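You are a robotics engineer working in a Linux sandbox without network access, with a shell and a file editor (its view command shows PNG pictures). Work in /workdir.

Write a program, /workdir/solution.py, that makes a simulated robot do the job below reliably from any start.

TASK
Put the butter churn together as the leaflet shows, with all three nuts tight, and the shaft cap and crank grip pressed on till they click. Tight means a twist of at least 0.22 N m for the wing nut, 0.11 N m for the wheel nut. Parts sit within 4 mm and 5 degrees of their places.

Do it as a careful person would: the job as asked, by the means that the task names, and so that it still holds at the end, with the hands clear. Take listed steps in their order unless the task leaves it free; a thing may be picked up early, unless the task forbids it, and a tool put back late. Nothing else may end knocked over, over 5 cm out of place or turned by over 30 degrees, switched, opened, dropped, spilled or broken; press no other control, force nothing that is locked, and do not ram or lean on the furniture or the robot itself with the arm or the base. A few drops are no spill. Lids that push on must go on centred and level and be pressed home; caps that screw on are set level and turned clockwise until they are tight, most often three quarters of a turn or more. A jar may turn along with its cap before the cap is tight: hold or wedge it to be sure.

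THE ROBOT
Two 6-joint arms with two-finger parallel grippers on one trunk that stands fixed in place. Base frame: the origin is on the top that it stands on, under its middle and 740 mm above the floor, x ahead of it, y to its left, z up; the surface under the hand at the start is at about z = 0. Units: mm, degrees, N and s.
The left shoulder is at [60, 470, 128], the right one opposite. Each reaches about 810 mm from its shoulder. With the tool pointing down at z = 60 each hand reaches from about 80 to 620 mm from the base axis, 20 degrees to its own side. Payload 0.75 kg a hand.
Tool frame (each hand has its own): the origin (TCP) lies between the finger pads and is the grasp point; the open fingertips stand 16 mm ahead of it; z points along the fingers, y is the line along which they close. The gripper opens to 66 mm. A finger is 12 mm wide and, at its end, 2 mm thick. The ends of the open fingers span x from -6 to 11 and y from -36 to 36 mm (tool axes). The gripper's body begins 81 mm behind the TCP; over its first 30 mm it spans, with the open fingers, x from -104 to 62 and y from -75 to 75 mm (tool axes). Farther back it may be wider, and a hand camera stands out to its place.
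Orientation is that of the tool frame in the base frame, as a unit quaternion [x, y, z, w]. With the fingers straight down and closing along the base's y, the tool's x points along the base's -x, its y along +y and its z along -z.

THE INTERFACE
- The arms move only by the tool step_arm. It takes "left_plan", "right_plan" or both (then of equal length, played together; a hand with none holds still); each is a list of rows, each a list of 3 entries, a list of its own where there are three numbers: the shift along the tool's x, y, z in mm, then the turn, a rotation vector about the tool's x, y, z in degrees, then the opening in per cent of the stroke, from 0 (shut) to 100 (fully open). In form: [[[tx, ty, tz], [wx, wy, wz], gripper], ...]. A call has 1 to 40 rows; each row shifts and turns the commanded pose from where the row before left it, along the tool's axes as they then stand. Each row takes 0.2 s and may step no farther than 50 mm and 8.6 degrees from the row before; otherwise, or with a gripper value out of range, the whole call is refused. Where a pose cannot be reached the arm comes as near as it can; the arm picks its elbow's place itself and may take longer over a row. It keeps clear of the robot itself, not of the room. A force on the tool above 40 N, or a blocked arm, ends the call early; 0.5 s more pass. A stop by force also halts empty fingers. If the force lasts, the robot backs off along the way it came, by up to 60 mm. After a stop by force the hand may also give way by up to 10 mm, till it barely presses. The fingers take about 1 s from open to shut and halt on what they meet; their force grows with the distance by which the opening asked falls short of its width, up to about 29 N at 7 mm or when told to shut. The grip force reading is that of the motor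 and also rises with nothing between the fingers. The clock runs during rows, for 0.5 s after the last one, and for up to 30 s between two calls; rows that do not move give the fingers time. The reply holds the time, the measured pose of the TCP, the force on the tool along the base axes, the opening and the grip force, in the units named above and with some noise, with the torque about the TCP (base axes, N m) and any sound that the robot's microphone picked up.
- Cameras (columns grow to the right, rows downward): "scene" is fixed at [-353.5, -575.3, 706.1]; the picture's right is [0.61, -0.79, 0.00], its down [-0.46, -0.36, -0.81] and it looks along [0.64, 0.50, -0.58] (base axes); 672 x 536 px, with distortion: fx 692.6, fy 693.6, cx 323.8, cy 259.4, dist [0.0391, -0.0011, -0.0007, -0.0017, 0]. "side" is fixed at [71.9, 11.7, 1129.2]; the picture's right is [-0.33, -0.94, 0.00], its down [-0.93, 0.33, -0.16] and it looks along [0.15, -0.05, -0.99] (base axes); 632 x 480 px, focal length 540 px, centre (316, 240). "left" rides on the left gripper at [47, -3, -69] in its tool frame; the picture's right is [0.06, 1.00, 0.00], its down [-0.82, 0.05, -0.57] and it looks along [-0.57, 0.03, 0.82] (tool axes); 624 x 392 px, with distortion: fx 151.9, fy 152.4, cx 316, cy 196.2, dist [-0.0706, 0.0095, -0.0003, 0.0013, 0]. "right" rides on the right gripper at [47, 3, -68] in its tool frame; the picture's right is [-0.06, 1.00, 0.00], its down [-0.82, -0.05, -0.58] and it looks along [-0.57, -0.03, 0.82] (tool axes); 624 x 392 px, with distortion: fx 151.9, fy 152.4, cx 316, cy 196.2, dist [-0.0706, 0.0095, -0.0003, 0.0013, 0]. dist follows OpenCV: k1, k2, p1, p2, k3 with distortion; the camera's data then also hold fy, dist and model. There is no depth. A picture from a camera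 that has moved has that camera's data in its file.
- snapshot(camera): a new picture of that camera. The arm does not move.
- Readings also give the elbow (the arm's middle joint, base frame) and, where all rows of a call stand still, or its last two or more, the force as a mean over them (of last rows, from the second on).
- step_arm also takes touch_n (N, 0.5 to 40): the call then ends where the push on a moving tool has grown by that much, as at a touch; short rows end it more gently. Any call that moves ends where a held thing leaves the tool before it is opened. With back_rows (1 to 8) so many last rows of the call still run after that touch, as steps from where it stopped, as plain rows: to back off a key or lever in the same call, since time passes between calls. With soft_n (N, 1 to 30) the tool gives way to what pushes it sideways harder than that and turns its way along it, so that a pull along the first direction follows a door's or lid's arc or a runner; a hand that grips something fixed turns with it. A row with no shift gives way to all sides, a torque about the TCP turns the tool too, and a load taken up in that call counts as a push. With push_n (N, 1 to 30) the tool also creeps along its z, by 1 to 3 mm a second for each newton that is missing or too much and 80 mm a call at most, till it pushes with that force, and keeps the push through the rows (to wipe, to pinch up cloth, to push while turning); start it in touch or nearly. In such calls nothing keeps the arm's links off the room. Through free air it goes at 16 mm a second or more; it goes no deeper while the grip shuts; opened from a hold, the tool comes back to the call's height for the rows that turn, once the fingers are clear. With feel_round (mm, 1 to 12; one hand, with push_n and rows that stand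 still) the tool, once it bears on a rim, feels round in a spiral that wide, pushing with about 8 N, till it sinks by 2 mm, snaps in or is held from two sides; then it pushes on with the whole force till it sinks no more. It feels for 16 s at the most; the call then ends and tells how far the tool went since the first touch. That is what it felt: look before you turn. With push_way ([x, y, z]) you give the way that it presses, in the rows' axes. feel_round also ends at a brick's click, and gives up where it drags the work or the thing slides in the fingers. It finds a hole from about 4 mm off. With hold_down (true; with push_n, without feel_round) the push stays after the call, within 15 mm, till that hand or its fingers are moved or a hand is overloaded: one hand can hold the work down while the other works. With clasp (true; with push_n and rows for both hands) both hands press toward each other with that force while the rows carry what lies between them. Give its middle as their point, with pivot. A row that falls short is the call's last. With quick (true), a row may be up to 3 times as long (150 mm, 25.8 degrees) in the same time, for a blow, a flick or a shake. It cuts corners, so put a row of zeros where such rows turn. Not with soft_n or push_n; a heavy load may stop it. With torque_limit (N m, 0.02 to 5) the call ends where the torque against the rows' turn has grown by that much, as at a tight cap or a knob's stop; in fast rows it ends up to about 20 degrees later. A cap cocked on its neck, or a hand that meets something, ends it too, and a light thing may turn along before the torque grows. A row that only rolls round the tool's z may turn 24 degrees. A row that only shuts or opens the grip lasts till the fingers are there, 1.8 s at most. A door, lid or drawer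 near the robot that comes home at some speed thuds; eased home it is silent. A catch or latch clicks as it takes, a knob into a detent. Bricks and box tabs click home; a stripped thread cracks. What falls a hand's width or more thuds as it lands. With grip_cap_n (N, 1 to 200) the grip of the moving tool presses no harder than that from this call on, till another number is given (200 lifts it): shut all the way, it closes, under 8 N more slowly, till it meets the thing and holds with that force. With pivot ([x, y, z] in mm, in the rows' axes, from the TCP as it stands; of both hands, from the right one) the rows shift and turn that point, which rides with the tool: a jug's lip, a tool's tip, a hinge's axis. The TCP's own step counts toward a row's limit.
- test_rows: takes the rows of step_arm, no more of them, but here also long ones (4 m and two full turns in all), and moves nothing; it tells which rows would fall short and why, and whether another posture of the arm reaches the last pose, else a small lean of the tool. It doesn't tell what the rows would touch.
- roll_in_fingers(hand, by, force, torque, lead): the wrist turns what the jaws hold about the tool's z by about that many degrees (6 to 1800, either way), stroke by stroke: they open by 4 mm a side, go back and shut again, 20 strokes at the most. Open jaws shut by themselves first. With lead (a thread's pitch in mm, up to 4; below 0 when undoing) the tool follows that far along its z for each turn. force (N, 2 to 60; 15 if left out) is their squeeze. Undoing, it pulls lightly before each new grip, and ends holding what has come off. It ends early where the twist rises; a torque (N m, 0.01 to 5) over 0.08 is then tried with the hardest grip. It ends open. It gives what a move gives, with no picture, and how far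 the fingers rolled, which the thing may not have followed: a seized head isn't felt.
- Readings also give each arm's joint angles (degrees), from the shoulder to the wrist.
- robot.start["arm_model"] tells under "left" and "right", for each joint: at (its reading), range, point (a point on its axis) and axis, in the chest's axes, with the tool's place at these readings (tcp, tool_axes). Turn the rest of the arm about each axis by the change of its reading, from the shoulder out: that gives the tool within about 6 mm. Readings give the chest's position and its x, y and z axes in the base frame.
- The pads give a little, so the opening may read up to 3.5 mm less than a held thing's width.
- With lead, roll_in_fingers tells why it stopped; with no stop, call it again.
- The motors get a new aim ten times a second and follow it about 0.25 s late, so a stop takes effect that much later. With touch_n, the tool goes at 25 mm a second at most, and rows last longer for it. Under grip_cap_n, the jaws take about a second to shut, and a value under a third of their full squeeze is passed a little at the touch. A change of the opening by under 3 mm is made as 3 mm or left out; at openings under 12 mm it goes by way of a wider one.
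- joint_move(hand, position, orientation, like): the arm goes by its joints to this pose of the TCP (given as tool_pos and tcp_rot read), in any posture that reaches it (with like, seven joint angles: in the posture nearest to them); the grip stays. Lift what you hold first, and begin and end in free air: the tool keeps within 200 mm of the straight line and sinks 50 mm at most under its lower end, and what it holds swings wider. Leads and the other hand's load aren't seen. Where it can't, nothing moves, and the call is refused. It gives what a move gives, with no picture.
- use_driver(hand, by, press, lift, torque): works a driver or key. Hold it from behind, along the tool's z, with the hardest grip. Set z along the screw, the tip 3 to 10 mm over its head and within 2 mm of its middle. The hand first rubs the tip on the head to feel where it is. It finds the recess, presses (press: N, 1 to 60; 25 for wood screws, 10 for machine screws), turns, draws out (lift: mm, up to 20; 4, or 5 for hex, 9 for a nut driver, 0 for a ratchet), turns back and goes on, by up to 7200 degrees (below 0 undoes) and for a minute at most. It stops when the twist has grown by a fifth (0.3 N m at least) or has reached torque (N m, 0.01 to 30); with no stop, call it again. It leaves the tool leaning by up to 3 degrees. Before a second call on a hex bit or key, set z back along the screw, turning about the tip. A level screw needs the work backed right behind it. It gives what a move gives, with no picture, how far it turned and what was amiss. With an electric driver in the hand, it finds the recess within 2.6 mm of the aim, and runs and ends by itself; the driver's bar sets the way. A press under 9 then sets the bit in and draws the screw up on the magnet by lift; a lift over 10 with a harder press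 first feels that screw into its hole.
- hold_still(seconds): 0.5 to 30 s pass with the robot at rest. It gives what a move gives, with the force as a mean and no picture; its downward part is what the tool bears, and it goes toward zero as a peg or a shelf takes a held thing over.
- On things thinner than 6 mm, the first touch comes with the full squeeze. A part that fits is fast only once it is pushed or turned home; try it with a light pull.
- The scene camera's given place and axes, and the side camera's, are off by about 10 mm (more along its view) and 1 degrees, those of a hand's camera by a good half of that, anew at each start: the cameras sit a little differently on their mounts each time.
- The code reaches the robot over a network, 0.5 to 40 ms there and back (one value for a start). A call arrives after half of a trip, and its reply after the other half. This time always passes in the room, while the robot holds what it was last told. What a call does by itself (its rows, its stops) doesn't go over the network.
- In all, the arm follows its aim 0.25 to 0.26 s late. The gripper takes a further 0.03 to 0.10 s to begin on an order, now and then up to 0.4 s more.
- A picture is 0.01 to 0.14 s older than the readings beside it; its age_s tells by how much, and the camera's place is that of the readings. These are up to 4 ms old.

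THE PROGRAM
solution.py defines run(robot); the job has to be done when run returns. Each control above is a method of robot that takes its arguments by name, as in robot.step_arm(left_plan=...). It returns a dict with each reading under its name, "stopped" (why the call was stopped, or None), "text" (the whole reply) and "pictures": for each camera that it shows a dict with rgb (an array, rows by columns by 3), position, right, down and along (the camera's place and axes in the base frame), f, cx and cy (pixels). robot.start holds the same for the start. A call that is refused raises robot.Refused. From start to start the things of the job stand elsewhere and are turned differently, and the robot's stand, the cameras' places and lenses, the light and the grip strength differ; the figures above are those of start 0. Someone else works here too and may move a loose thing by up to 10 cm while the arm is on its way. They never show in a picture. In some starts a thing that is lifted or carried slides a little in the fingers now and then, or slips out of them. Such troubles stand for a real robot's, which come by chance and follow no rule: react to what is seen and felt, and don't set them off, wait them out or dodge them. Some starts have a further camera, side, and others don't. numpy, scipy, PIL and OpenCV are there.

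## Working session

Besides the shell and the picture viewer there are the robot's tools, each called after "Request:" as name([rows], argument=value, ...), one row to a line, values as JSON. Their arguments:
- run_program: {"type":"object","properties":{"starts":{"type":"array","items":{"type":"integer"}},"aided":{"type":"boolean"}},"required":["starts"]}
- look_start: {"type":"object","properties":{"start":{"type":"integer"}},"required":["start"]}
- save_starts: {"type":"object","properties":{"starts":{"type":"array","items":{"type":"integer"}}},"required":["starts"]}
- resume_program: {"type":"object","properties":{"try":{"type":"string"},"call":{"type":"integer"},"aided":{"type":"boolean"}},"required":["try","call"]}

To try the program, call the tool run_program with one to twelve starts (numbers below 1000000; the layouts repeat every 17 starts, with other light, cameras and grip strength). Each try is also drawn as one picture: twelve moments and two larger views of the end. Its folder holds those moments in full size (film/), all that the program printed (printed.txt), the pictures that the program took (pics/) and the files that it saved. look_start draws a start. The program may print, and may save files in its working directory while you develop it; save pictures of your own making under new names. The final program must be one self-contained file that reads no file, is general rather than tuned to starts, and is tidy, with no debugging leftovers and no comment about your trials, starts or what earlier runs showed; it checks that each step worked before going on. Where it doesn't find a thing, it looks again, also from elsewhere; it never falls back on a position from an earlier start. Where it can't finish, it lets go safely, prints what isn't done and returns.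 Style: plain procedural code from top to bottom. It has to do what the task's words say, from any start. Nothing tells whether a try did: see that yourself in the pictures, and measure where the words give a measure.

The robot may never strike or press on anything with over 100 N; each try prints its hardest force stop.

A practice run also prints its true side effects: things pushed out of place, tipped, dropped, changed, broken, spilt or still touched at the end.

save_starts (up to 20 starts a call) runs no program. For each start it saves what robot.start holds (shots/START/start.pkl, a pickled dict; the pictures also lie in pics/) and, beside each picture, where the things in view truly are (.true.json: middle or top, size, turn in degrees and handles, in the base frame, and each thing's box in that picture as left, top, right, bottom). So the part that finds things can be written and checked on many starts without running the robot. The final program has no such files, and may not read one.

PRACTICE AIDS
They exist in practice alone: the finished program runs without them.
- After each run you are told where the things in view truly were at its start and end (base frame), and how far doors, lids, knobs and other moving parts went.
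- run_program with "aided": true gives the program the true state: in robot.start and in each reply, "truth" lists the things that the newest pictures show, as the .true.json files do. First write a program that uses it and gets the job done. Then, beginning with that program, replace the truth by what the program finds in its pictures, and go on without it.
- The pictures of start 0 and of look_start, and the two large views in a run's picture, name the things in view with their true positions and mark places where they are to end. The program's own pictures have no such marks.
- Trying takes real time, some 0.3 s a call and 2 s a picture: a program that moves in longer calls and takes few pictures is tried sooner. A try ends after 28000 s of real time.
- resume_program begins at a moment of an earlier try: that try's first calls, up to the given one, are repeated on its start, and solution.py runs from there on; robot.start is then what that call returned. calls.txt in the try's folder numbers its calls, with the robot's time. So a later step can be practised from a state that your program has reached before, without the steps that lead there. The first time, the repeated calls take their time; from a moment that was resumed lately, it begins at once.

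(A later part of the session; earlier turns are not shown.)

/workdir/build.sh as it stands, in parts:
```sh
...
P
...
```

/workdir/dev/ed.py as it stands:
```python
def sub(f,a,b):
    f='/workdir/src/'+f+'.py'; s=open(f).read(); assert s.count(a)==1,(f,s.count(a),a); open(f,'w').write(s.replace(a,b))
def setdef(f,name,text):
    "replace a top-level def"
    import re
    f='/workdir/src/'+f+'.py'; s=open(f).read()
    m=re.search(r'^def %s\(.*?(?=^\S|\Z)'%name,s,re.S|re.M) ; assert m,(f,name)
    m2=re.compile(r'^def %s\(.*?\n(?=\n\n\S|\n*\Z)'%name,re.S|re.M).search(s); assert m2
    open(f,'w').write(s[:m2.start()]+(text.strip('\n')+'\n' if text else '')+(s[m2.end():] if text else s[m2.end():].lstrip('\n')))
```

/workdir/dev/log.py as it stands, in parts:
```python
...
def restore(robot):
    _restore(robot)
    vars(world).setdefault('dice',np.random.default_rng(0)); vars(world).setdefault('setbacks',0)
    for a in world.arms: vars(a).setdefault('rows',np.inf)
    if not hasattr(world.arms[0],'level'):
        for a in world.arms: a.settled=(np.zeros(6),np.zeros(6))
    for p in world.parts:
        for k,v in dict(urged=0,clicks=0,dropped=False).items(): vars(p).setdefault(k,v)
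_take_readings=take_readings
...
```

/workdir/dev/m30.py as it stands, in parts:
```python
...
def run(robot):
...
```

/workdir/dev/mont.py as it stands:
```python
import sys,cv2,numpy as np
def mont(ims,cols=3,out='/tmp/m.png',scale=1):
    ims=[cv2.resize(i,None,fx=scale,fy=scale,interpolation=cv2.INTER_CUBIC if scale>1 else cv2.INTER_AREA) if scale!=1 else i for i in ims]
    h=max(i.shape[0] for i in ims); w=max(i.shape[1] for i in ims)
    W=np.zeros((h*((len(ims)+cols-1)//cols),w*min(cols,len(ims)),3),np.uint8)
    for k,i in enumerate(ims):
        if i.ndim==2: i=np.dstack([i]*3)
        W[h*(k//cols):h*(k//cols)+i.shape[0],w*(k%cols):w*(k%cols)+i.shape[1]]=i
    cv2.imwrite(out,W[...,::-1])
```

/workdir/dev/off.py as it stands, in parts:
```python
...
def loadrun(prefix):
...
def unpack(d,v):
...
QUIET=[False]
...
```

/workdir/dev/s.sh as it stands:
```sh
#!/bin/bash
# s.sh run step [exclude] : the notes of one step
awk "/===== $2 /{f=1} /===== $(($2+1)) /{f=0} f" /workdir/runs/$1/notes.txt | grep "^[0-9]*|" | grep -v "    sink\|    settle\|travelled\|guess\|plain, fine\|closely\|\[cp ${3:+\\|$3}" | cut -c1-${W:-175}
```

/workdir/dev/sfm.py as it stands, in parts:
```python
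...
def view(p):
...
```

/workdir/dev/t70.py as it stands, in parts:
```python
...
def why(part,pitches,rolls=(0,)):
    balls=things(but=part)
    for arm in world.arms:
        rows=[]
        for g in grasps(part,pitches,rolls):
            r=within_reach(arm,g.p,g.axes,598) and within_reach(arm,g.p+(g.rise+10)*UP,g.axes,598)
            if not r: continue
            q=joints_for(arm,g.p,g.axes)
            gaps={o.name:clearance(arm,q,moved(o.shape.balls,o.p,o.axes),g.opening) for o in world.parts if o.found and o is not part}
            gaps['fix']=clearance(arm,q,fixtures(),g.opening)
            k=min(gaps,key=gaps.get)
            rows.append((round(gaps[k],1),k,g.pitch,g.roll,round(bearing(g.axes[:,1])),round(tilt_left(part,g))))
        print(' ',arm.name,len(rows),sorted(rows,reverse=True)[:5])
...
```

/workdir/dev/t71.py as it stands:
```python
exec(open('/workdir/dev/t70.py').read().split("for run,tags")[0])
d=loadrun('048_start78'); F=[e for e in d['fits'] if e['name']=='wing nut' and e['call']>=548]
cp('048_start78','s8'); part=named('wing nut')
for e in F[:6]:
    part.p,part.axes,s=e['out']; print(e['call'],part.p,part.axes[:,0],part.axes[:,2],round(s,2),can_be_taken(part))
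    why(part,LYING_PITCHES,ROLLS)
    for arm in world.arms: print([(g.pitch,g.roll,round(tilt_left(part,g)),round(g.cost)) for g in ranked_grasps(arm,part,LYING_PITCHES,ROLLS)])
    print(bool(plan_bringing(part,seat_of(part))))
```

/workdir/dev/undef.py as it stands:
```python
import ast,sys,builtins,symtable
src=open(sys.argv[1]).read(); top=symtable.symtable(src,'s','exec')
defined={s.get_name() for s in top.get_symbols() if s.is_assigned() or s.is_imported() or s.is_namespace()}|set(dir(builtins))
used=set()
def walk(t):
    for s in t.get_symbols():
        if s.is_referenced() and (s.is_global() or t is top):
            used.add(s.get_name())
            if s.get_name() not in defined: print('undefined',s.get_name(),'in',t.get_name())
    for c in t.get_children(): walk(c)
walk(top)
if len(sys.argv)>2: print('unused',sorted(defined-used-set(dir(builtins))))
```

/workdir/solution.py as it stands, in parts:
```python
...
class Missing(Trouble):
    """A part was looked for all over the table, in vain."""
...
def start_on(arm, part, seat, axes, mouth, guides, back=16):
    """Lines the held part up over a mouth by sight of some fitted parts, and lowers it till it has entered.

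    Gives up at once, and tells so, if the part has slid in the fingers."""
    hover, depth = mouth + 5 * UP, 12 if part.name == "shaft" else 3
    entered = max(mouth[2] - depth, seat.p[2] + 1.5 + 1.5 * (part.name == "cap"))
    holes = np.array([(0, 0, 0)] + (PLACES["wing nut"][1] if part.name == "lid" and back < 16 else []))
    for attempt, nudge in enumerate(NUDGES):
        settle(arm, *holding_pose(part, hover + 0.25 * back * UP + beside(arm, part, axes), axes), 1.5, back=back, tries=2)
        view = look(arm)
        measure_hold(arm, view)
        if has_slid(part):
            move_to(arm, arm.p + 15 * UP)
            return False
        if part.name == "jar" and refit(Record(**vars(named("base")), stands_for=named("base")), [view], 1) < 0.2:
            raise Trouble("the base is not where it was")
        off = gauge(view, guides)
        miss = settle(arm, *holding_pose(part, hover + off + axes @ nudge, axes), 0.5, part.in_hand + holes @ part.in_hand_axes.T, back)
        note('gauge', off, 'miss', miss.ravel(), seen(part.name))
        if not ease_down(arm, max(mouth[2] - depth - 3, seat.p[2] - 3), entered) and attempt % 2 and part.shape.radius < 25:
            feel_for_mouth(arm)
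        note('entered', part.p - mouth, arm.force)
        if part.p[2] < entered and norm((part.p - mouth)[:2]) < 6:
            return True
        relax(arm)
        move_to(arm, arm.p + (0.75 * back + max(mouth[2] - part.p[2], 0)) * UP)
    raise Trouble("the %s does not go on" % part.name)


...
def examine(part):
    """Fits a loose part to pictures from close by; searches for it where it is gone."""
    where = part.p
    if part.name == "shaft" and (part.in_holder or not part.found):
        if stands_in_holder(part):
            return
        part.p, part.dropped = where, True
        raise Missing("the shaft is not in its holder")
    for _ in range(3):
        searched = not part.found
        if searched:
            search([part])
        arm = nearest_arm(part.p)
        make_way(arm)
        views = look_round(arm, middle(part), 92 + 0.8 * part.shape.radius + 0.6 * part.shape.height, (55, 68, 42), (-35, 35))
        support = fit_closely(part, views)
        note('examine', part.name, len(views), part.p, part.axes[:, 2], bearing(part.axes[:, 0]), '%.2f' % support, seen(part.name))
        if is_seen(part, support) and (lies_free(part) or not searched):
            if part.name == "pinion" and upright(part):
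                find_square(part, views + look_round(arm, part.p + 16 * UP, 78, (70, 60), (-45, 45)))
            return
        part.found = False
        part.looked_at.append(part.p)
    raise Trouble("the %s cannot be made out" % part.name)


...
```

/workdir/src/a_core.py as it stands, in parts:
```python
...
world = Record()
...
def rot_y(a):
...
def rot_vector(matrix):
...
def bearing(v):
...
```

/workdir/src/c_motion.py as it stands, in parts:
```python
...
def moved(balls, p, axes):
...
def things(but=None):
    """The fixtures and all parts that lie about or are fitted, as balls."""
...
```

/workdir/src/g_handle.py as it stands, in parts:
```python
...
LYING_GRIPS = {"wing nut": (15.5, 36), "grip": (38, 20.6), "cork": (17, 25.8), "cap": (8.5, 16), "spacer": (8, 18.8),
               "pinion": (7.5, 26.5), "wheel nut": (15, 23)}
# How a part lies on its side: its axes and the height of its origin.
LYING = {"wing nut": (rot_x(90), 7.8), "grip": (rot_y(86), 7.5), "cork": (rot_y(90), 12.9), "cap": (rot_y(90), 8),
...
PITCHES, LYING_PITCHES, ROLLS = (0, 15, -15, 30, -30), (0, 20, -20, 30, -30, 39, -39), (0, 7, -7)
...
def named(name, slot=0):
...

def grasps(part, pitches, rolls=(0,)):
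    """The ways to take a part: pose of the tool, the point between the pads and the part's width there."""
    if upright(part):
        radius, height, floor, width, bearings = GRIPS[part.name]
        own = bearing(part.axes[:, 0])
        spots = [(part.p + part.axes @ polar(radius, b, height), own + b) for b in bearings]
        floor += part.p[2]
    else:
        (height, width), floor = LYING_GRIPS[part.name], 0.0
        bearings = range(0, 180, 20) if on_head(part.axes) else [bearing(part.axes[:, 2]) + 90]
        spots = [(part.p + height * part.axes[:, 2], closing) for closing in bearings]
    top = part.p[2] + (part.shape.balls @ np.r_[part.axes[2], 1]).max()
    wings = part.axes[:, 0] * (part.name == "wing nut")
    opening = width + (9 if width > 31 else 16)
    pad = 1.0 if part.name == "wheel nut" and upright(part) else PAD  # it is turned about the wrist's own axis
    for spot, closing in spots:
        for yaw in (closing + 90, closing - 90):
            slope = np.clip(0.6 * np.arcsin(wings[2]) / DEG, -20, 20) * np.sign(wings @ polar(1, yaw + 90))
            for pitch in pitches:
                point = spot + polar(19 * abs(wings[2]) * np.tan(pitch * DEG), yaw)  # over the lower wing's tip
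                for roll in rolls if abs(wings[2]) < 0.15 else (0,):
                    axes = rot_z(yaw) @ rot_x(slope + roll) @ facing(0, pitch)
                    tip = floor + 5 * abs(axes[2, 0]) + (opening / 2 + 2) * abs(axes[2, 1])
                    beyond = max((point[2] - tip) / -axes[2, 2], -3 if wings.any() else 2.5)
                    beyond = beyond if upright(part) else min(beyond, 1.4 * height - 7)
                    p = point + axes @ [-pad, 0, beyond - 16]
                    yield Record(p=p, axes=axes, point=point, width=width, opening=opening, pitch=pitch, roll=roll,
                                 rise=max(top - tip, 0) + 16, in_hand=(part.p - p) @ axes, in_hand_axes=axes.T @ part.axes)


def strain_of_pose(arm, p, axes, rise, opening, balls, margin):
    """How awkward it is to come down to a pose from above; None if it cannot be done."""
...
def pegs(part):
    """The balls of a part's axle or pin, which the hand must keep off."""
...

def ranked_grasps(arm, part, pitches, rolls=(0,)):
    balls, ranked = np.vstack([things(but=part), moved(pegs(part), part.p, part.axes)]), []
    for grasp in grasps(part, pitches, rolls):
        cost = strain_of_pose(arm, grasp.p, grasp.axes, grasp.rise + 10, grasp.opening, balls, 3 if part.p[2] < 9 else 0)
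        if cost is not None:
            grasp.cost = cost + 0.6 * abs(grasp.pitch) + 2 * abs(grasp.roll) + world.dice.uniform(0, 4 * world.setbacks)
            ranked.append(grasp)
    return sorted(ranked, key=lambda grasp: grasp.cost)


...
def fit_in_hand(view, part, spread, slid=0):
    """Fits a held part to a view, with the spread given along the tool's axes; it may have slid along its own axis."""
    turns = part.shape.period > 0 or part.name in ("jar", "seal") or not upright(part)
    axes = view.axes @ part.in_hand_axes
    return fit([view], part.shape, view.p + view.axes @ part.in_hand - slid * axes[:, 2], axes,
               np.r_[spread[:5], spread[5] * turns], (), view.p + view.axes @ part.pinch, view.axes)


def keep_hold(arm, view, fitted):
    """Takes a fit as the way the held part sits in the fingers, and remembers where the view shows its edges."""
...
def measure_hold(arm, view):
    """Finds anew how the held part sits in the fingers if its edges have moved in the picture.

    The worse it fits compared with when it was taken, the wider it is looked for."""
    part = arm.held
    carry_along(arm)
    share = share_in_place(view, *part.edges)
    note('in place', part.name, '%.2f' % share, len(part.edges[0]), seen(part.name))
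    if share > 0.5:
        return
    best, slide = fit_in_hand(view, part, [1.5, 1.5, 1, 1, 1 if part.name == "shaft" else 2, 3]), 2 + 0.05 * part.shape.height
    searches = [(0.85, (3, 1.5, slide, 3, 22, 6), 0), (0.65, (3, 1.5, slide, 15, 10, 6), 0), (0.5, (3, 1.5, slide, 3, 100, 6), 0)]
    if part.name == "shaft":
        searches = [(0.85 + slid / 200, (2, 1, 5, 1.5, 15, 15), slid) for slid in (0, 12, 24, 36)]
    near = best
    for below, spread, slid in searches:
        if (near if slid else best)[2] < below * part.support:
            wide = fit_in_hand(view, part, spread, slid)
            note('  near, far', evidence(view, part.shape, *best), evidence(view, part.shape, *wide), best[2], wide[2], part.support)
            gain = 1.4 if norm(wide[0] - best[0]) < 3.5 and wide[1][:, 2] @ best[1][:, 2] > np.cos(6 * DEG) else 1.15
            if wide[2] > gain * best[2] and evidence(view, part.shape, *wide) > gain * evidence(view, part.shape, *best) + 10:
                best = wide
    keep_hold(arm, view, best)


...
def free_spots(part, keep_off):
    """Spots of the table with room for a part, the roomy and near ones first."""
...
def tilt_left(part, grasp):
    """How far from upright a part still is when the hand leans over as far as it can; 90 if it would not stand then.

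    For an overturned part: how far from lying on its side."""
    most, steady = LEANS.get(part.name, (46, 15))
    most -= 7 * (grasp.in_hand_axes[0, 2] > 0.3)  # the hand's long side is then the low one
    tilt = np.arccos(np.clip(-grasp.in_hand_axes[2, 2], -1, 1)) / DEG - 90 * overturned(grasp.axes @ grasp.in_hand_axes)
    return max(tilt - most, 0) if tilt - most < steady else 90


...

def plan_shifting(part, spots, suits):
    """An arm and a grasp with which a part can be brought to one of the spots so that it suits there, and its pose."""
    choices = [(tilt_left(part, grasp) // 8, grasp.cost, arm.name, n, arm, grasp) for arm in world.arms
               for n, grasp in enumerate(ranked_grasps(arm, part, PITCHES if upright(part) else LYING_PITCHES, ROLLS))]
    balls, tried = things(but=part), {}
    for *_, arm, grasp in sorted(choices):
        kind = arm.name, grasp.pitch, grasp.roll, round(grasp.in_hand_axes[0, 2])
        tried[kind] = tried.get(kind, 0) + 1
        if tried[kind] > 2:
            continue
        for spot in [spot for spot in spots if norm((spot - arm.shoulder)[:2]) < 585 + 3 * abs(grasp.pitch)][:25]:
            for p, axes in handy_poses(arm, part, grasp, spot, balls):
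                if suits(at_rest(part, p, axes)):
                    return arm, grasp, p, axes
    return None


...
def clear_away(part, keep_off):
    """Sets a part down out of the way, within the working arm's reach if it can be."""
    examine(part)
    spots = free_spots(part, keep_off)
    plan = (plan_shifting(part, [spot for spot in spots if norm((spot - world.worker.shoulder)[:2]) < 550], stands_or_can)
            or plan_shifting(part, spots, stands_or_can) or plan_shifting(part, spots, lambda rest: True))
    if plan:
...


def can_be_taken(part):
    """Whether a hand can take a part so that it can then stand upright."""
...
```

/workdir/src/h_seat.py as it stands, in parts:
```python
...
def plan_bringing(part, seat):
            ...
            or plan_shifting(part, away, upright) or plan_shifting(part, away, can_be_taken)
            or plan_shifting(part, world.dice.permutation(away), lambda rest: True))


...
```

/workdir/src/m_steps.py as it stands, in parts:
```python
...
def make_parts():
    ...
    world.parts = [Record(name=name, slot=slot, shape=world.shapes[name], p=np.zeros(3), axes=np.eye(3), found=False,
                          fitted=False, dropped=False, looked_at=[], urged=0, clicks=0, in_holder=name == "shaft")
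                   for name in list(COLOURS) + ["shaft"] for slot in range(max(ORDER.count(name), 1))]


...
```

```bash
cd /workdir; cat > /tmp/e.py <<'E'
exec(open('/workdir/dev/ed.py').read())
sub('g_handle','''    opening = width + (9 if width > 31 else 16)
''','''    opening = width + (9 if width > 31 or part.wedged else 16)
''')
sub('g_handle','''        (height, width), floor = LYING_GRIPS[part.name], 0.0
''','''        (height, width), floor = LYING_GRIPS[part.name], 0.0
        if part.name == "grip" and part.wedged > 1:
            height, width = 14, 15
''')
sub('g_handle','''        cost = strain_of_pose(arm, grasp.p, grasp.axes, grasp.rise + 10, grasp.opening, balls, 3 if part.p[2] < 9 else 0)
''','''        cost = strain_of_pose(arm, grasp.p, grasp.axes, grasp.rise + 10, grasp.opening, balls, margin)
''')
sub('g_handle','''    balls, ranked = np.vstack([things(but=part), moved(pegs(part), part.p, part.axes)]), []
''','''    balls, ranked = np.vstack([things(but=part), moved(pegs(part), part.p, part.axes)]), []
    margin = 3 if part.p[2] < 9 and not part.wedged else 0
''')
sub('m_steps','''fitted=False, dropped=False, looked_at=[],''','''fitted=False, dropped=False, wedged=0, looked_at=[],''')
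E
python3 /tmp/e.py; grep -n "def cp" -A12 dev/off.py; sed -i 's/dict(urged=0,clicks=0,dropped=False)/dict(urged=0,clicks=0,dropped=False,wedged=0)/' dev/log.py; cat >> dev/off.py <<'E'
_cp=cp
def cp(*a):
    r=_cp(*a)
    for p in world.parts: vars(p).setdefault('wedged',0)
    return r
E
cat > dev/t72.py <<'E'
exec(open('/workdir/dev/t70.py').read().split("for run,tags")[0])
for t in ('s1','s2'):
    cp('048_start85',t); part=named('grip')
    print(t,part.p,part.axes[:,2],'base',named('base').p,bearing(named('base').axes[:,0]),'holder',named('holder').p)
    for part.wedged in (0,1,2):
        print(part.wedged,can_be_taken(part)); why(part,LYING_PITCHES,ROLLS)
        t0=time.time(); spots=free_spots(part,[np.array([np.r_[named("base").p,140]])]); pl=plan_shifting(part,spots,stands_or_can); print(pl and (pl[0].name,pl[1].pitch,pl[2],pl[3][:,2]),time.time()-t0)
E
python3 dev/t72.py; python3 dev/t71.py | tail -12
```

```text
65:def cp(prefix,tag):
66-    "load a checkpoint into world"
67-    f=glob.glob(f'/workdir/runs/{prefix}*/cp_{tag}.pkl')[0]; n,d=pickle.load(open(f,'rb')); vars(world).update(d); world.shapes=make_shapes()
68-    for p in world.parts: p.shape=world.shapes[p.name]
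69-    vars(world).setdefault('dice',np.random.default_rng(0)); vars(world).setdefault('setbacks',0)
70-    for p in world.parts: vars(p).setdefault('dropped',False)
s1 [408.98 117.73   7.5 ] [0.1  0.99 0.07] base [365.03   0.76   0.  ] 86.24824603649263 holder [451.89 173.43   0.  ]
0 False
  left 42 [(np.float64(-4.0), 'holder', -20, -7, -6, 90), (np.float64(-8.7), 'base', -30, -7, -6, 90), (np.float64(-10.1), 'base', 20, 0, 174, 90), (np.float64(-11.2), 'base', 20, -7, 174, 90), (np.float64(-13.1), 'shaft', 0, 0, -6, 90)]
  right 1 [(np.float64(-29.6), 'base', -39, 7, -6, 90)]
None 0.0778348445892334
1 False
  left 42 [(np.float64(-3.5), 'holder', -20, -7, -6, 90), (np.float64(-8.7), 'base', -30, -7, -6, 90), (np.float64(-10.1), 'base', 20, 0, 174, 90), (np.float64(-11.2), 'base', 20, -7, 174, 90), (np.float64(-13.1), 'shaft', 0, 0, -6, 90)]
  right 1 [(np.float64(-29.6), 'base', -39, 7, -6, 90)]
None 0.07866621017456055
2 False
  left 40 [(np.float64(0.8), 'shaft', 0, -7, -6, 90), (np.float64(-9.2), 'base', 0, 0, -6, 90), (np.float64(-14.2), 'base', 20, 0, 174, 90), (np.float64(-15.5), 'jar', 0, 0, 174, 90), (np.float64(-15.9), 'base', -20, 0, -6, 90)]
  right 7 [(np.float64(-18.4), 'base', 39, 0, 174, 90), (np.float64(-18.4), 'base', -39, 0, -6, 90), (np.float64(-19.8), 'base', 39, 7, 174, 90), (np.float64(-19.8), 'base', -39, -7, -6, 90), (np.float64(-21.2), 'base', -39, 7, -6, 90)]
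('left', 0, array([240. , 280. ,   7.5]), array([-0.72, -0.7 ,  0.07])) 0.2998940944671631
s2 [380.14 158.66   7.5 ] [0.83 0.56 0.07] base [312.3  108.74   0.  ] 111.08046747539267 holder [451.89 173.43   0.  ]
0 False
  left 42 [(np.float64(1.3), 'holder', -30, -7, -56, 90), (np.float64(0.5), 'holder', -20, 7, -56, 90), (np.float64(0.5), 'holder', -30, 7, -56, 90), (np.float64(-0.1), 'holder', -20, 0, -56, 90), (np.float64(-0.2), 'holder', -30, 0, -56, 90)]
  right 0 []
None 0.07521963119506836
1 False
  left 42 [(np.float64(2.2), 'holder', -30, -7, -56, 90), (np.float64(1.6), 'holder', -30, 0, -56, 90), (np.float64(1.4), 'base', -20, 7, -56, 90), (np.float64(1.1), 'holder', -20, 0, -56, 90), (np.float64(0.9), 'base', -30, 7, -56, 90)]
  right 0 []
('left', -20, array([ 240. , -120. ,    7.5]), array([ 0.07, -1.  ,  0.07])) 0.15749120712280273
2 False
  left 42 [(np.float64(7.8), 'shaft', 0, 0, -56, 90), (np.float64(5.7), 'base', 0, 7, -56, 90), (np.float64(2.2), 'base', -20, -7, -56, 90), (np.float64(0.1), 'base', -20, 0, -56, 90), (np.float64(-0.4), 'base', -20, 7, -56, 90)]
  right 1 [(np.float64(-4.4), 'base', -39, -7, -56, 90)]
('left', 0, array([140. ,   0. ,   7.5]), array([-0.07,  1.  ,  0.07])) 0.13548874855041504
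573 [387.59 114.     7.8 ] [-0.17  0.98  0.05] [0.98 0.17 0.  ] 0.7 True
  left 40 [(np.float64(11.8), 'fix', 39, 7, -80, 12), (np.float64(5.6), 'lid', 30, 7, -80, 21), (np.float64(5.6), 'lid', 30, -7, -80, 21), (np.float64(5.5), 'fix', 39, 0, -80, 12), (np.float64(2.4), 'lid', 30, 0, -80, 21)]
  right 2 [(np.float64(-44.7), 'lid', 39, 7, 100, 90), (np.float64(-45.6), 'lid', -39, -7, -80, 90)]
[(39, 0, 12, 48), (39, 7, 12, 51), (30, 7, 21, 54), (30, -7, 21, 56)]
[]
True
573 [398.49 117.24   7.8 ] [ 0.18 -0.98  0.03] [-0.98 -0.18  0.  ] 0.22 False
  left 42 [(np.float64(7.6), 'cap', 39, 7, -80, 90), (np.float64(7.1), 'jar', -20, 7, 100, 90), (np.float64(6.9), 'jar', -20, -7, 100, 90), (np.float64(6.7), 'jar', -20, 0, 100, 90), (np.float64(3.1), 'cap', 39, -7, -80, 90)]
  right 3 [(np.float64(-41.6), 'shaft', -39, -7, -80, 5), (np.float64(-43.3), 'shaft', 39, 7, 100, 12), (np.float64(-45.2), 'lid', -30, -7, -80, 14)]
[(39, 7, 90, 57), (39, -7, 90, 63)]
[]
True
```

```bash
cd /workdir; cat > /tmp/e.py <<'E'
exec(open('/workdir/dev/ed.py').read())
sub('g_handle','''width > 31 or part.wedged else''','''width > 31 or snug else''')
sub('g_handle','''        (height, width), floor = LYING_GRIPS[part.name], 0.0
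        if part.name == "grip" and part.wedged > 1:
            height, width = 14, 15
''','''        (height, width), floor = GRIP_NECK if snug and part.name == "grip" else LYING_GRIPS[part.name], 0.0
''')
sub('g_handle','''# How a part lies on its side''','''GRIP_NECK = 14, 15
# How a part lies on its side''')
sub('g_handle','''def grasps(part, pitches, rolls=(0,)):
    """The ways to take a part: pose of the tool, the point between the pads and the part's width there."""''',
'''def grasps(part, pitches, rolls, snug):
    """The ways to take a part: pose of the tool, the point between the pads and the part's width there.

    Snug ones need less room, and only serve to move a part as it lies."""''')
sub('g_handle','''pitch=pitch, roll=roll,
''','''pitch=pitch, roll=roll, snug=snug,
''')
sub('g_handle','''def ranked_grasps(arm, part, pitches, rolls=(0,)):''','''def ranked_grasps(arm, part, pitches, rolls=(0,), snug=False):''')
sub('g_handle','''and not part.wedged else 0''','''and not snug else 0''')
sub('g_handle','''in grasps(part, pitches, rolls):''','''in grasps(part, pitches, rolls, snug):''')
sub('g_handle','''if tilt - most < steady else 90''','''if tilt - most < steady and not grasp.snug else 90''')
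sub('g_handle','''def plan_shifting(part, spots, suits):''','''def plan_shifting(part, spots, suits=lambda rest: True, snug=False):''')
sub('g_handle','''else LYING_PITCHES, ROLLS))]
    balls, tried''','''else LYING_PITCHES, ROLLS, snug))]
    balls, tried''')
sub('g_handle','''            or plan_shifting(part, spots, stands_or_can) or plan_shifting(part, spots, lambda rest: True))''',
'''            or plan_shifting(part, spots, stands_or_can) or plan_shifting(part, spots) or plan_shifting(part, spots, snug=True))''')
sub('h_seat','''            or plan_shifting(part, world.dice.permutation(away), lambda rest: True))''',
'''            or plan_shifting(part, world.dice.permutation(away)) or plan_shifting(part, away, can_be_taken, snug=True))''')
sub('m_steps','''dropped=False, wedged=0, ''','''dropped=False, ''')
E
python3 /tmp/e.py; sed -i 's/for g in grasps(part,pitches,rolls):/for g in grasps(part,pitches,rolls,False):/' dev/t70.py
cat >> dev/log.py <<'E'
_restore2=restore
def restore(robot):
    _restore2(robot)
    for p in world.parts:
        if hasattr(p,'grasp'): vars(p.grasp).setdefault('snug',False)
E
W=200 dev/s.sh 048_start85 7 "near, far\|in place" | head -50
```

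```text
514|142 ===== 7 the lid clock 883 cpu 73
519|144 examine lid 2 [ 397.05 -252.64    0.  ] [0. 0. 1.] -103.74 0.81 <at(405,-249) z0.0 y-103.0 t0>
522|145 hover lid right 30 0.73
530|146 at grasp [-0.56  0.3   1.24] 0.74
531|146 shut 21.8 24
532|147 hold lid [ 0.25  1.69 -0.22] [-0.09  0.11 -0.02] 0.74
534|148 hold lid [-0.32 -0.06  0.14] [ 0.39 -0.37  0.28] 0.58
544|149 gauge [-0.2  0.2  0. ] miss [ 0.37 -0.33  1.3 ] <rel(2,6) z181.0 y-74.0 t0>
547|149 entered [ 0.56 -0.36 -5.3 ] [ 6.  15.1  1.8]
559|150 gauge [-0.01  0.11  0.  ] miss [ 1.21 -0.76 -3.24  1.1  -0.72 -2.9   1.32 -0.64 -3.58] <rel(1,6) z153.0 y-74.0 t0>
562|150   twist 1 3.85 [ 5.3 14.1  3.1]
563|150   twist 1 3.8 [ 0.1  3.3 -0.1]
564|150   twist 1 3.95 [-1.8 -1.8 -3.6]
565|150   twist -1 3.99 [ 6.7 14.6  3.8]
566|150   twist -1 3.83 [-0.7 -0.8 -1.9]
567|150   twist -1 3.77 [2.  6.5 1.5]
568|150   twist -1 4.01 [ 5.9 12.9  4.2]
569|150   twist -1 3.92 [ 7.5 14.2  4.3]
570|150   twist -1 3.86 [ 1.1  2.5 -0.6]
571|150   twist 1 3.94 [3.7 8.2 0.2]
572|150   twist 1 4.18 [ 5.3 10.4  1.7]
573|150   twist 1 3.98 [ 1.8  4.1 -0.9]
573|150 entered [ 1.57 -1.57  0.98] [ 1.8  4.1 -0.9]
579|151 gauge [ 0.01 -0.08  0.  ] miss [ 0.08 -0.04  0.45  0.13  0.01  0.6  -0.04 -0.05  0.3 ] <rel(2,7) z157.0 y-75.0 t0>
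583|151   twist 1 3.73 [1.  2.1 1.6]
584|151   twist 1 3.91 [-2.6 -5.4 -1.2]
585|151   twist 1 3.95 [-3.3 -5.  -2. ]
586|151   twist -1 3.83 [ -5.2 -10.9  -3.1]
587|151   twist -1 4.04 [2.4 5.6 3.3]
588|151   twist -1 4.02 [0.9 1.9 1.4]
589|151   twist -1 3.83 [3.7 5.5 5.9]
590|151   twist -1 3.93 [4.4 9.8 5.6]
595|151   twist -1 -2.02 [ 6.4 13.5  7.3]
595|151 entered [ 4.62  0.64 -5.02] [ 6.4 13.5  7.3]
596|151   twist 1 15.48 [ 0.1  1.  -0.1]
597|151   twist 1 15.55 [-0.1  0.8  0.3]
598|151   twist 1 15.76 [-1.4 -0.3 -1.5]
599|151   twist -1 15.61 [1.9 2.8 0.3]
600|151   twist -1 15.37 [3.1 3.5 2.2]
602|151   twist -1 15.14 [3.3 7.1 3.6]
603|151   twist -1 15.12 [ 5.7 11.1  6.2]
604|151   twist -1 14.88 [ 5.5 12.6  7. ]
605|151   twist -1 14.54 [-0.3 -1.1  1.9]
606|151   twist 1 14.39 [1.9 3.  1.4]
607|151   twist 1 14.47 [-4.9 -8.8 -4.4]
608|151   twist 1 14.54 [0.9 3.4 2.6]
609|151 down [ 2.9  -0.19 17.04] [-0.5 -1.4 -1.4]
620|154 churn base 3 [-0.05 -0.25  0.  ] 0.24 0.44
620|154 shaft [-0.49 -2.81 17.  ] [ 0.   -0.01  1.  ] -12.57 0.08 <rel(-0,2) z17.0 y-102.0 t3>
620|154 seated? lid home [ 2.08 -0.34 -0.19] 0.17 high [ 3.56  2.27 14.98] 0.44 tilt 7.7 <rel(-3,9) z126.0 y-81.0 t8>
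```

```bash
cd /workdir; for d in runs/04[678]_start*; do r=$(basename $d); W=200 dev/s.sh $r 7 2>/dev/null | awk -v r=$r '/hover lid/{h=h" "$4" "$5} /gauge/{n++; if(n<=2){match($0,/<.*>/); g=g" "substr($0,RSTART,RLENGTH)}} /twist/{t++} /TROUBLE/{T++} /seated/{match($0,/<.*>/); s=substr($0,RSTART,RLENGTH)} END{if(n)print r,h,"n",n,"tw",t+0,"T",T+0,g,"END",s}'; done | sed 's/rel//g; s/\.0//g; s/_start/_/' | cut -c1-150
```

```text
046_44  right -30 n 4 tw 31 T 0  <(-1,4) z177 y-81 t0> <(-1,5) z158 y-81 t0> END <(1,4) z125 y-81 t0>
046_45  right 30 left 0 left -15 n 2 tw 0 T 1  <(-0,1) z177 y-49 t1> <(-1,2) z152 y-49 t1> END <(-0,3) z125 y-49 t0>
046_47  right -30 n 2 tw 0 T 0  <(2,4) z171 y-109 t1> <(1,3) z156 y-108 t1> END <(0,5) z125 y-108 t0>
046_48  left -15 n 2 tw 0 T 0  <(-2,-2) z182 y-63 t1> <(-2,-4) z151 y-62 t1> END <(-1,-3) z125 y-62 t0>
046_49  right -30 n 2 tw 0 T 0  <(0,5) z181 y-166 t0> <(0,6) z157 y-166 t0> END <(-1,3) z125 y-166 t0>
046_51  right 30 left 0 left 0 n 4 tw 20 T 3  <(0,5) z180 y-72 t1> <(-1,5) z149 y-72 t1> END <(-1,4) z125 y-68 t0>
046_52  left 30 left 0 left 0 n 3 tw 25 T 2  <(-2,-14) z183 y70 t1> <(0,4) z184 y-84 t0> END <(0,3) z125 y-84 t0>
046_54  right 30 left 30 n 2 tw 0 T 1  <(-1,-1) z182 y-42 t1> <(1,-4) z151 y-42 t1> END <(-1,-3) z125 y-42 t0>
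046_56  left 30 n 2 tw 3 T 0  <(1,4) z176 y-71 t1> <(0,3) z155 y-70 t0> END <(1,3) z125 y-70 t0>
046_57  left 30 right 30 n 2 tw 0 T 1  <(-0,4) z180 y-94 t1> <(2,4) z157 y-94 t1> END <(-0,4) z125 y-94 t0>
046_58  left 0 n 2 tw 0 T 0  <(2,-5) z173 y-69 t1> <(2,-5) z156 y-72 t1> END <(1,-3) z125 y-72 t0>
047_59  right -30 n 2 tw 0 T 0  <(-3,2) z175 y-71 t1> <(-2,4) z158 y-71 t0> END <(0,4) z125 y-72 t0>
047_60  right 30 n 7 tw 60 T 0  <(-0,3) z179 y-77 t0> <(-0,3) z154 y-78 t1> END <(-0,3) z125 y-73 t0>
047_61  right -30 n 2 tw 0 T 0  <(1,5) z173 y-82 t1> <(2,5) z154 y-82 t1> END <(-0,5) z125 y-82 t0>
047_62  right 30 left 0 n 2 tw 2 T 0  <(1,2) z180 y-49 t1> <(-0,3) z156 y-49 t1> END <(-0,3) z125 y-48 t0>
047_63  right -30 left 0 n 2 tw 0 T 0  <(-1,-3) z181 y-63 t0> <(1,-3) z157 y-62 t1> END <(-0,-2) z125 y-62 t0>
047_64  right -30 n 4 tw 36 T 0  <(-2,6) z180 y-108 t1> <(-3,5) z158 y-108 t1> END <(-1,4) z125 y-108 t0>
047_65  left -15 n 2 tw 0 T 0  <(-1,-2) z181 y-63 t1> <(1,-3) z150 y-63 t1> END <(1,-3) z125 y-64 t0>
047_67  right 0 n 2 tw 0 T 0  <(-1,6) z183 y-111 t0> <(-0,3) z156 y-110 t1> END <(-0,4) z125 y-110 t0>
047_72  right 15 n 2 tw 0 T 0  <(3,3) z181 y-79 t1> <(1,3) z143 y-79 t1> END <(1,4) z125 y-79 t0>
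048_70  right 0 right 0 right 0 n 4 tw 12 T 4  <(0,1) z182 y-167 t1> <(1,2) z157 y-167 t0> END <(-1,2) z125 y-167 t0>
048_71  right 30 n 2 tw 0 T 2  <(-2,-4) z177 y-42 t1> <(-2,-4) z153 y-42 t1> END <(-1,-4) z125 y-42 t0>
048_73  left 30 n 2 tw 0 T 0  <(-0,2) z178 y-73 t1> <(-1,4) z153 y-73 t1> END <(1,4) z125 y-73 t0>
048_74  left 30 n 4 tw 36 T 0  <(-0,2) z178 y-90 t1> <(-0,3) z152 y-90 t0> END <(1,3) z125 y-95 t0>
048_75  left 0 n 2 tw 6 T 0  <(-2,-7) z183 y-73 t0> <(1,-4) z155 y-73 t1> END <(0,-3) z125 y-73 t0>
048_76  right -30 n 2 tw 0 T 0  <(-1,3) z178 y-71 t1> <(-2,1) z153 y-71 t0> END <(-0,3) z125 y-72 t0>
048_77  right 30 n 2 tw 0 T 0  <(-0,2) z181 y-74 t0> <(-0,3) z156 y-74 t0> END <(-0,3) z125 y-75 t0>
048_78  right -30 n 2 tw 0 T 0  <(0,2) z175 y-81 t1> <(1,3) z156 y-81 t0> END <(1,4) z125 y-81 t0>
048_79  right 30 left 0 left 0 left 0 n 4 tw 19 T 3  <(1,2) z175 y-51 t1> <(-0,1) z153 y-52 t0> END <(1,4) z125 y-47 t0>
048_80  right -30 left 0 n 3 tw 24 T 0  <(-1,-3) z179 y-70 t0> <(-1,-3) z154 y-70 t1> END <(-1,-4) z125 y-62 t0>
048_81  right -30 left 0 left 0 n 7 tw 59 T 3  <(-2,2) z176 y-108 t1> <(-3,1) z152 y-108 t1> END <(1,4) z125 y-108 t0>
048_85  right 30 left 0 n 6 tw 48 T 1  <(2,6) z181 y-74 t0> <(1,6) z153 y-74 t0> END <(0,3) z125 y-67 t0>
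```

```bash
cd /workdir; sed -n '/^def showfit/,/^def cp/p' dev/off.py; grep -n "^53[0-9]|\|^54[0-4]|\|^559|" runs/048_start85/notes.txt | grep -v "    s" | cut -c1-170; cat > dev/t73.py <<'E'
exec(open('/workdir/dev/off.py').read())
d=loadrun('048_start85')
F=[(k,e) for k,e in enumerate(d['fits']) if e['name']=='lid' and 530<=e['call']<=560]
for k,e in F: print(k,e['call'],e['spread'],bearing(e['out'][1][:,0]),e['out'][2],e['views'][0]['snap'])
ims=[]
for s in (147,148,149,150):
    ims.append(cv2.imread(d['pics'][s-1]))
cv2.imwrite('/tmp/m.png',np.vstack([np.hstack(ims[:2]),np.hstack(ims[2:])]))
E
python3 dev/t73.py
```

```text
def showfit(d,k,half=None,n=330,maxv=4,at=None):
    e=d['fits'][k]; s=world.shapes[e['name']]; p,A,sc=e['out']; c=p+A@np.array(at if at is not None else [0,0,(s.height-10)/2],float)
    if at is None and len(s.edges): c=p+A@((s.edges[:,:3].max(0)+s.edges[:,:3].min(0))/2)
    out=[]
    for v in e['views'][:maxv]:
        im=overlay(unpack(d,v),[(s,p,A)],c,half or 1.3*max(s.radius,np.ptp(s.edges[:,2])/2),n); _cv.putText(im,'%d %s %.2f'%(k,e['name'],sc),(3,12),0,.45,(255,255,0)); out.append(im)
    return out
def runviews(prefix,tags=None):
    d=loadrun(prefix); out=[]
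    for e in d['log']:
        if 'view' in e and (tags is None or e['tag'] in tags):
            v=unpack(d,e['view']); v.tag=e['tag']; out.append(v)
    return d,out

QUIET=[False]
def note(*a):
    if not QUIET[0]: print('  ',*a)
def seen(n): return ''
def cp(prefix,tag):
356:530|146 at grasp [-0.56  0.3   1.24] 0.74
357:531|146 shut 21.8 24
358:532|147 hold lid [ 0.25  1.69 -0.22] [-0.09  0.11 -0.02] 0.74
359:534|148 in place lid 0.44 106 <rel(370,-50) z25.0 y-109.0 t0>
360:534|148   near, far 70.08 91.68 0.58 0.76 0.74
361:534|148 hold lid [-0.32 -0.06  0.14] [ 0.39 -0.37  0.28] 0.58
364:539|149 in place lid 0.94 85 <rel(2,6) z181.0 y-74.0 t0>
370:544|149 gauge [-0.2  0.2  0. ] miss [ 0.37 -0.33  1.3 ] <rel(2,6) z181.0 y-74.0 t0>
387:559|150 gauge [-0.01  0.11  0.  ] miss [ 1.21 -0.76 -3.24  1.1  -0.72 -2.9   1.32 -0.64 -3.58] <rel(1,6) z153.0 y-74.0 t0>
209 530 [1.5, 1.5, 0, 0, 0, 3.0] -103.7410975724805 0.7387692213399875 145
210 532 [0.7 1.  0.3 0.7 0.3 3. ] -103.66869099674842 0.7422538025008586 147
211 534 [1.5 1.5 1.  1.  2.  3. ] -103.83663798391206 0.5792041052509075 148
212 534 [3.   1.5  5.25 3.   6.   6.  ] -104.18441659956065 0.41740637838496647 148
213 534 [3.   1.5  5.25 3.   6.   6.  ] -109.85438532004896 0.7641763439182794 148
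214 534 [3.   1.5  5.25 3.   6.   6.  ] -109.90039763449175 0.7639875469184039 148
215 534 [3.   1.5  5.25 3.   6.   6.  ] -109.91998803734052 0.763821498710248 148
216 534 [3.   1.5  5.25 3.   6.   6.  ] -104.72305177627433 0.3538353078618455 148
217 534 [ 3.    1.5   5.25  3.   22.    6.  ] -109.90039763449175 0.7639875469184039 148
```

View /tmp/m.png

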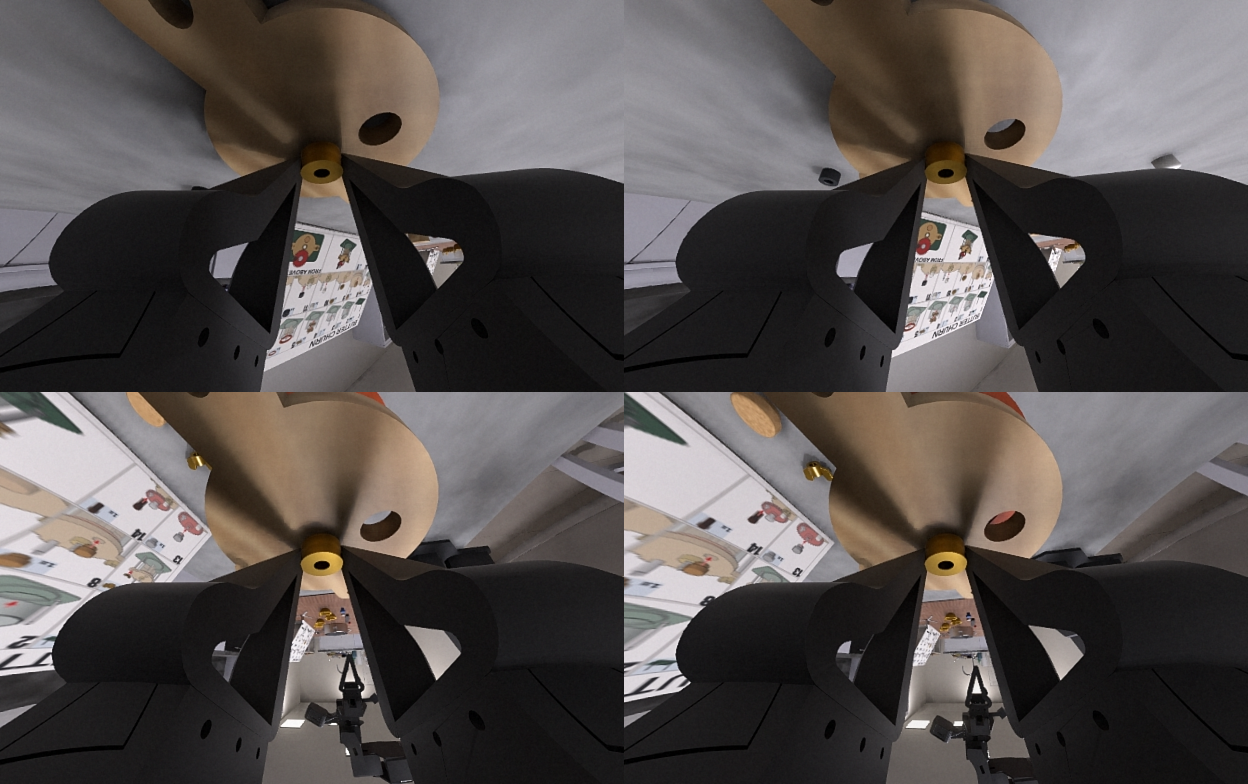

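```bash
cd /workdir; for r in 046_start51 047_start60 048_start74 048_start79 048_start80 047_start64 048_start81 046_start44; do echo $r; W=130 dev/s.sh $r 7 | grep "hold lid\|in place\|near, far\|gauge\|shut" | awk '/shut/{s=""} {s=s"\n"$0} /gauge/{print s; exit}' | cut -d' ' -f2- | sed 's/  */ /g; s/miss.*//' | grep -v "^$\|shut"; done
```

```text
046_start51
hold lid [-0.17 0.5 0.17] [0.62 0.03 2.86] 0.57
in place lid 0.87 99 <rel(369,-51) z24.0 y-108.0 t0>
in place lid 0.82 99 <rel(0,5) z180.0 y-72.0 t1>
gauge [-1.27 -1.33 0. ] 
047_start60
hold lid [ 0.72 1.31 -0.75] [0.42 0.15 0.18] 0.75
in place lid 0.27 136 <rel(299,-84) z26.0 y-96.0 t0>
 near, far 91.2 115.95 0.6 0.76 0.75
hold lid [-0.82 -0.06 0.04] [ 0.82 -0.67 1.57] 0.6
in place lid 0.92 97 <rel(-0,3) z179.0 y-77.0 t0>
gauge [-0.48 0.19 0. ] 
048_start74
hold lid [-0.65 0.64 -0.49] [-0.11 -0.01 -0.32] 0.72
in place lid 0.11 146 <rel(226,49) z12.0 y-83.0 t1>
 near, far 93.99 123.0 0.59 0.76 0.72
hold lid [-1.25 -0.09 0.44] [-0.5 -0.72 -1.85] 0.59
in place lid 0.92 106 <rel(-0,2) z178.0 y-90.0 t1>
gauge [0.17 0.06 0. ] 
048_start79
hold lid [0.54 0.74 0. ] [0.25 0.08 0.18] 0.54
in place lid 0.78 98 <rel(-226,-126) z28.0 y-28.0 t0>
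in place lid 0.01 98 <rel(1,2) z175.0 y-51.0 t1>
hold lid [-0.77 0.09 1.95] [ 0.1 -3.31 3.17] 0.52
gauge [-0.12 -0.17 0. ] 
048_start80
hold lid [0.11 0.48 0.16] [-0.28 0.07 0.36] 0.85
in place lid 0.52 135 <rel(180,178) z28.0 y-168.0 t0>
in place lid 0.53 135 <rel(-1,-3) z179.0 y-70.0 t0>
gauge [-0.04 0.55 0. ] 
047_start64
hold lid [-0.45 0.71 0.08] [0.05 0.04 0.2 ] 0.79
in place lid 0.99 135 <rel(265,-25) z26.0 y84.0 t1>
in place lid 0.36 135 <rel(-2,6) z180.0 y-108.0 t1>
 near, far 89.03 87.88 0.62 0.61 0.79
hold lid [-0.63 0.01 1.65] [-0.12 0.03 0.14] 0.62
gauge [-0.76 -0.3 0. ] 
048_start81
hold lid [0.04 1.62 0.01] [ 0.17 0.07 -0.03] 0.78
in place lid 0.95 142 <rel(263,-27) z25.0 y84.0 t1>
in place lid 0.76 142 <rel(-2,2) z176.0 y-108.0 t1>
gauge [0.16 0.18 0. ] 
046_start44
hold lid [0.24 1.39 0.21] [-0.18 0.03 0.07] 0.83
in place lid 0.99 138 <rel(286,-154) z26.0 y101.0 t1>
in place lid 0.80 138 <rel(-1,4) z177.0 y-81.0 t0>
gauge [-0.28 -0.32 0. ] 
```

```bash
cd /workdir; cat > /tmp/e.py <<'E'
exec(open('/workdir/dev/ed.py').read())
sub('g_handle','''    """Fits a held part to a view, with the spread given along the tool's axes; it may have slid along its own axis."""''',
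'''    """Fits a held part to a view, with the spread given along the axes of the tool less its pitch; the part may have slid."""''')
sub('g_handle','''(), view.p + view.axes @ part.pinch, view.axes)''','''(), view.p + view.axes @ part.pinch, view.axes @ rot_y(part.grasp.pitch))''')
sub('g_handle','''    if share > 0.5:
        return
    best, slide = fit_in_hand(view, part, [1.5, 1.5, 1, 1, 1 if part.name == "shaft" else 2, 3]), 2 + 0.05 * part.shape.height
''','''    if share > 0.5:
        if part.name == "lid":  # most of its edges stay in place when it turns
            keep_hold(arm, view, fit_in_hand(view, part, [0.8, 0.2, 0.1, 0.1, 0.1, 12]))
        return
    best = fit_in_hand(view, part, [1.5, 1.5, 1, 1, 1 if part.name == "shaft" else 2, 12 if part.name == "lid" else 3])
    slide = 2 + 0.05 * part.shape.height
''')
E
python3 /tmp/e.py; cat > dev/t74.py <<'E'
exec(open('/workdir/dev/off.py').read())
import re,subprocess
QUIET[0]=True
for r in sys.argv[1:]:
    d=loadrun(r); L=subprocess.run(['dev/s.sh',r,'7'],capture_output=True,text=True).stdout.split('\n')
    g=[i for i,l in enumerate(L) if 'gauge' in l][0]; s=[i for i,l in enumerate(L[:g]) if ' shut ' in l][-1]
    pitch=int([l for l in L[:s] if 'hover lid' in l][-1].split()[4])
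    call=int(L[s+1].split('|')[0]); e=[e for e in d['fits'] if e['name']=='lid' and e['call']==call][0]
    v=unpack(d,e['views'][0]); arm=v.arm; arm.p,arm.axes=v.p,v.axes
    part=Record(name='lid',shape=world.shapes['lid'],p=e['p0'],axes=e['axes0'],grasp=Record(pitch=pitch)); arm.held=part
    part.in_hand,part.in_hand_axes=(part.p-v.p)@v.axes,v.axes.T@part.axes; part.pinch=(e['pivot']-v.p)@v.axes
    f=fit_in_hand(v,part,[0.7,1,0.3,0.7,0.3,6]); part.support=f[2]; keep_hold(arm,v,f)
    out='%s p%d '%(r[2:].replace('start',''),pitch)
    show=lambda s:'| %s %s %.2f '%(np.round(part.p-e['out'][0],1),np.round(rot_vector(part.axes@e['out'][1].T),1),s)
    out+=show(f[2])
    for l in L[s+2:g]:
        if 'in place' in l:
            w=unpack(d,dict(e['views'][0],snap=int(l.split('|')[1].split()[0]))); measure_hold(arm,w)
            out+=show(fit_in_hand(w,part,[.01]*6)[2])
    print(re.sub(r'\[ ','[',re.sub(' +',' ',out)))
E
python3 dev/t74.py 046_start51 047_start60 048_start74 048_start79 048_start80 048_start85 047_start64 048_start81 & python3 dev/t74.py 046_start44 048_start73 048_start76 048_start77 047_start61 047_start65 046_start47 > /tmp/o2; wait; cat /tmp/o2
```

```text
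6_51 p30 | [0.2 0. -0.3] [-0.6 -0.6 -3.2] 0.69 | [0.2 0.1 -0.3] [-0.6 -0.6 -3.9] 0.67 | [0.2 0.1 -0.3] [-0.6 -0.6 -3.9] 0.75 
7_60 p30 | [-0. -0.1 0.1] [-0. 0. -0.1] 0.75 | [0.4 0.6 0.4] [0.6 -0.4 -6.6] 0.76 | [0.4 0.6 0.4] [0.6 -0.4 -6.6] 0.83 
8_74 p30 | [0. 0. -0.1] [0.1 -0. -0. ] 0.72 | [0.6 -1.1 0.3] [-0.7 -0. 6.3] 0.76 | [0.6 -1.1 0.3] [-0.7 -0. 6.4] 0.71 
8_79 p0 | [0. 0. -0.] [-0. -0. 0.] 0.54 | [0.1 -0.2 -0. ] [-0. -0. -0.2] 0.54 | [0.3 -0.7 -1.9] [-3.2 -0.9 -3.2] 0.52 
8_80 p0 | [0. -0. 0.] [0. 0. 0.] 0.85 | [0. -0.1 -0. ] [-0. 0.1 -7.5] 0.79 | [0. -0.1 -0. ] [-0.1 0.1 -7.6] 0.72 
8_85 p30 | [-0. -0. 0.] [0. 0. 0.] 0.75 | [0.3 0.2 0.1] [0.3 -0.5 -6.5] 0.76 | [0.3 0.2 0.1] [0.3 -0.5 -6.6] 0.78 
7_64 p-30 | [0. 0. 0.1] [0.1 0. -0. ] 0.79 | [0.1 0. 0.1] [0.1 0. 0. ] 0.78 | [-0.2 -0.1 -1.4] [0.2 -0.2 -0.2] 0.62 
8_81 p-30 | [-0. 0. -0.] [-0. -0. 0.] 0.78 | [-0. 0. -0.] [-0. -0. 0.1] 0.76 | [0.1 0.1 -0. ] [-0. -0. 0.1] 0.61 
6_44 p-30 | [-0. -0. -0.] [-0. -0. 0.] 0.83 | [-0.1 -0. -0.1] [-0. -0. 0.] 0.82 | [0. 0. -0.1] [-0. -0. -0.1] 0.75 
8_73 p30 | [-0. -0. -0.] [-0. 0.1 -0. ] 0.69 | [-0.1 0. -0.3] [-0.1 0.2 -6.9] 0.70 | [-0.1 0. -0.3] [-0.1 0.2 -6.8] 0.67 
8_76 p-30 | [-0. -0.1 -0.1] [0. -0. 0.] 0.78 | [-0. -0.1 -0.1] [0. -0. -0.] 0.75 | [-0. 0.1 -0.1] [0. -0. -0.] 0.65 
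8_77 p30 | [-0. -0. 0.1] [-0. -0. -0.] 0.79 | [0.6 0.9 -0. ] [0.5 -0.6 -6. ] 0.76 | [0.6 0.9 -0. ] [0.5 -0.6 -6.1] 0.82 
7_61 p-30 | [0.1 0.1 0.3] [0.1 0. -0. ] 0.81 | [0.1 0.2 0.3] [0.1 0. -0. ] 0.79 | [0.9 0.7 -2.1] [1.3 -0.9 0.4] 0.73 
7_65 p-15 | [-0.2 -0.1 -0. ] [0. -0.7 0.2] 0.80 | [-0.2 -0.1 -0. ] [0. -0.7 0.3] 0.80 | [-0.1 -0. -0.1] [0. -0.7 0.4] 0.66 
6_47 p-30 | [0.1 0.1 0.1] [0. 0.1 0. ] 0.76 | [0.1 0.1 0.1] [0. 0.1 -0. ] 0.76 | [1.1 0.6 -1.6] [1.4 -1.3 -1.2] 0.62 
```

```bash
cd /workdir; cat > /tmp/e.py <<'E'
exec(open('/workdir/dev/ed.py').read())
sub('h_seat','''12 if part.name == "shaft" else 3
''','''{"shaft": 12, "lid": 9}.get(part.name, 3)
''')
sub('k_find','''        part.p, part.dropped = where, True
        raise Missing("the shaft is not in its holder")
''','''        part.p, part.dropped = where, True
        raise Missing("the shaft is not in its holder")
''')
E
python3 /tmp/e.py; ./build.sh dev/m30.py; python3 dev/undef.py solution.py
```

```text
(no output)
```

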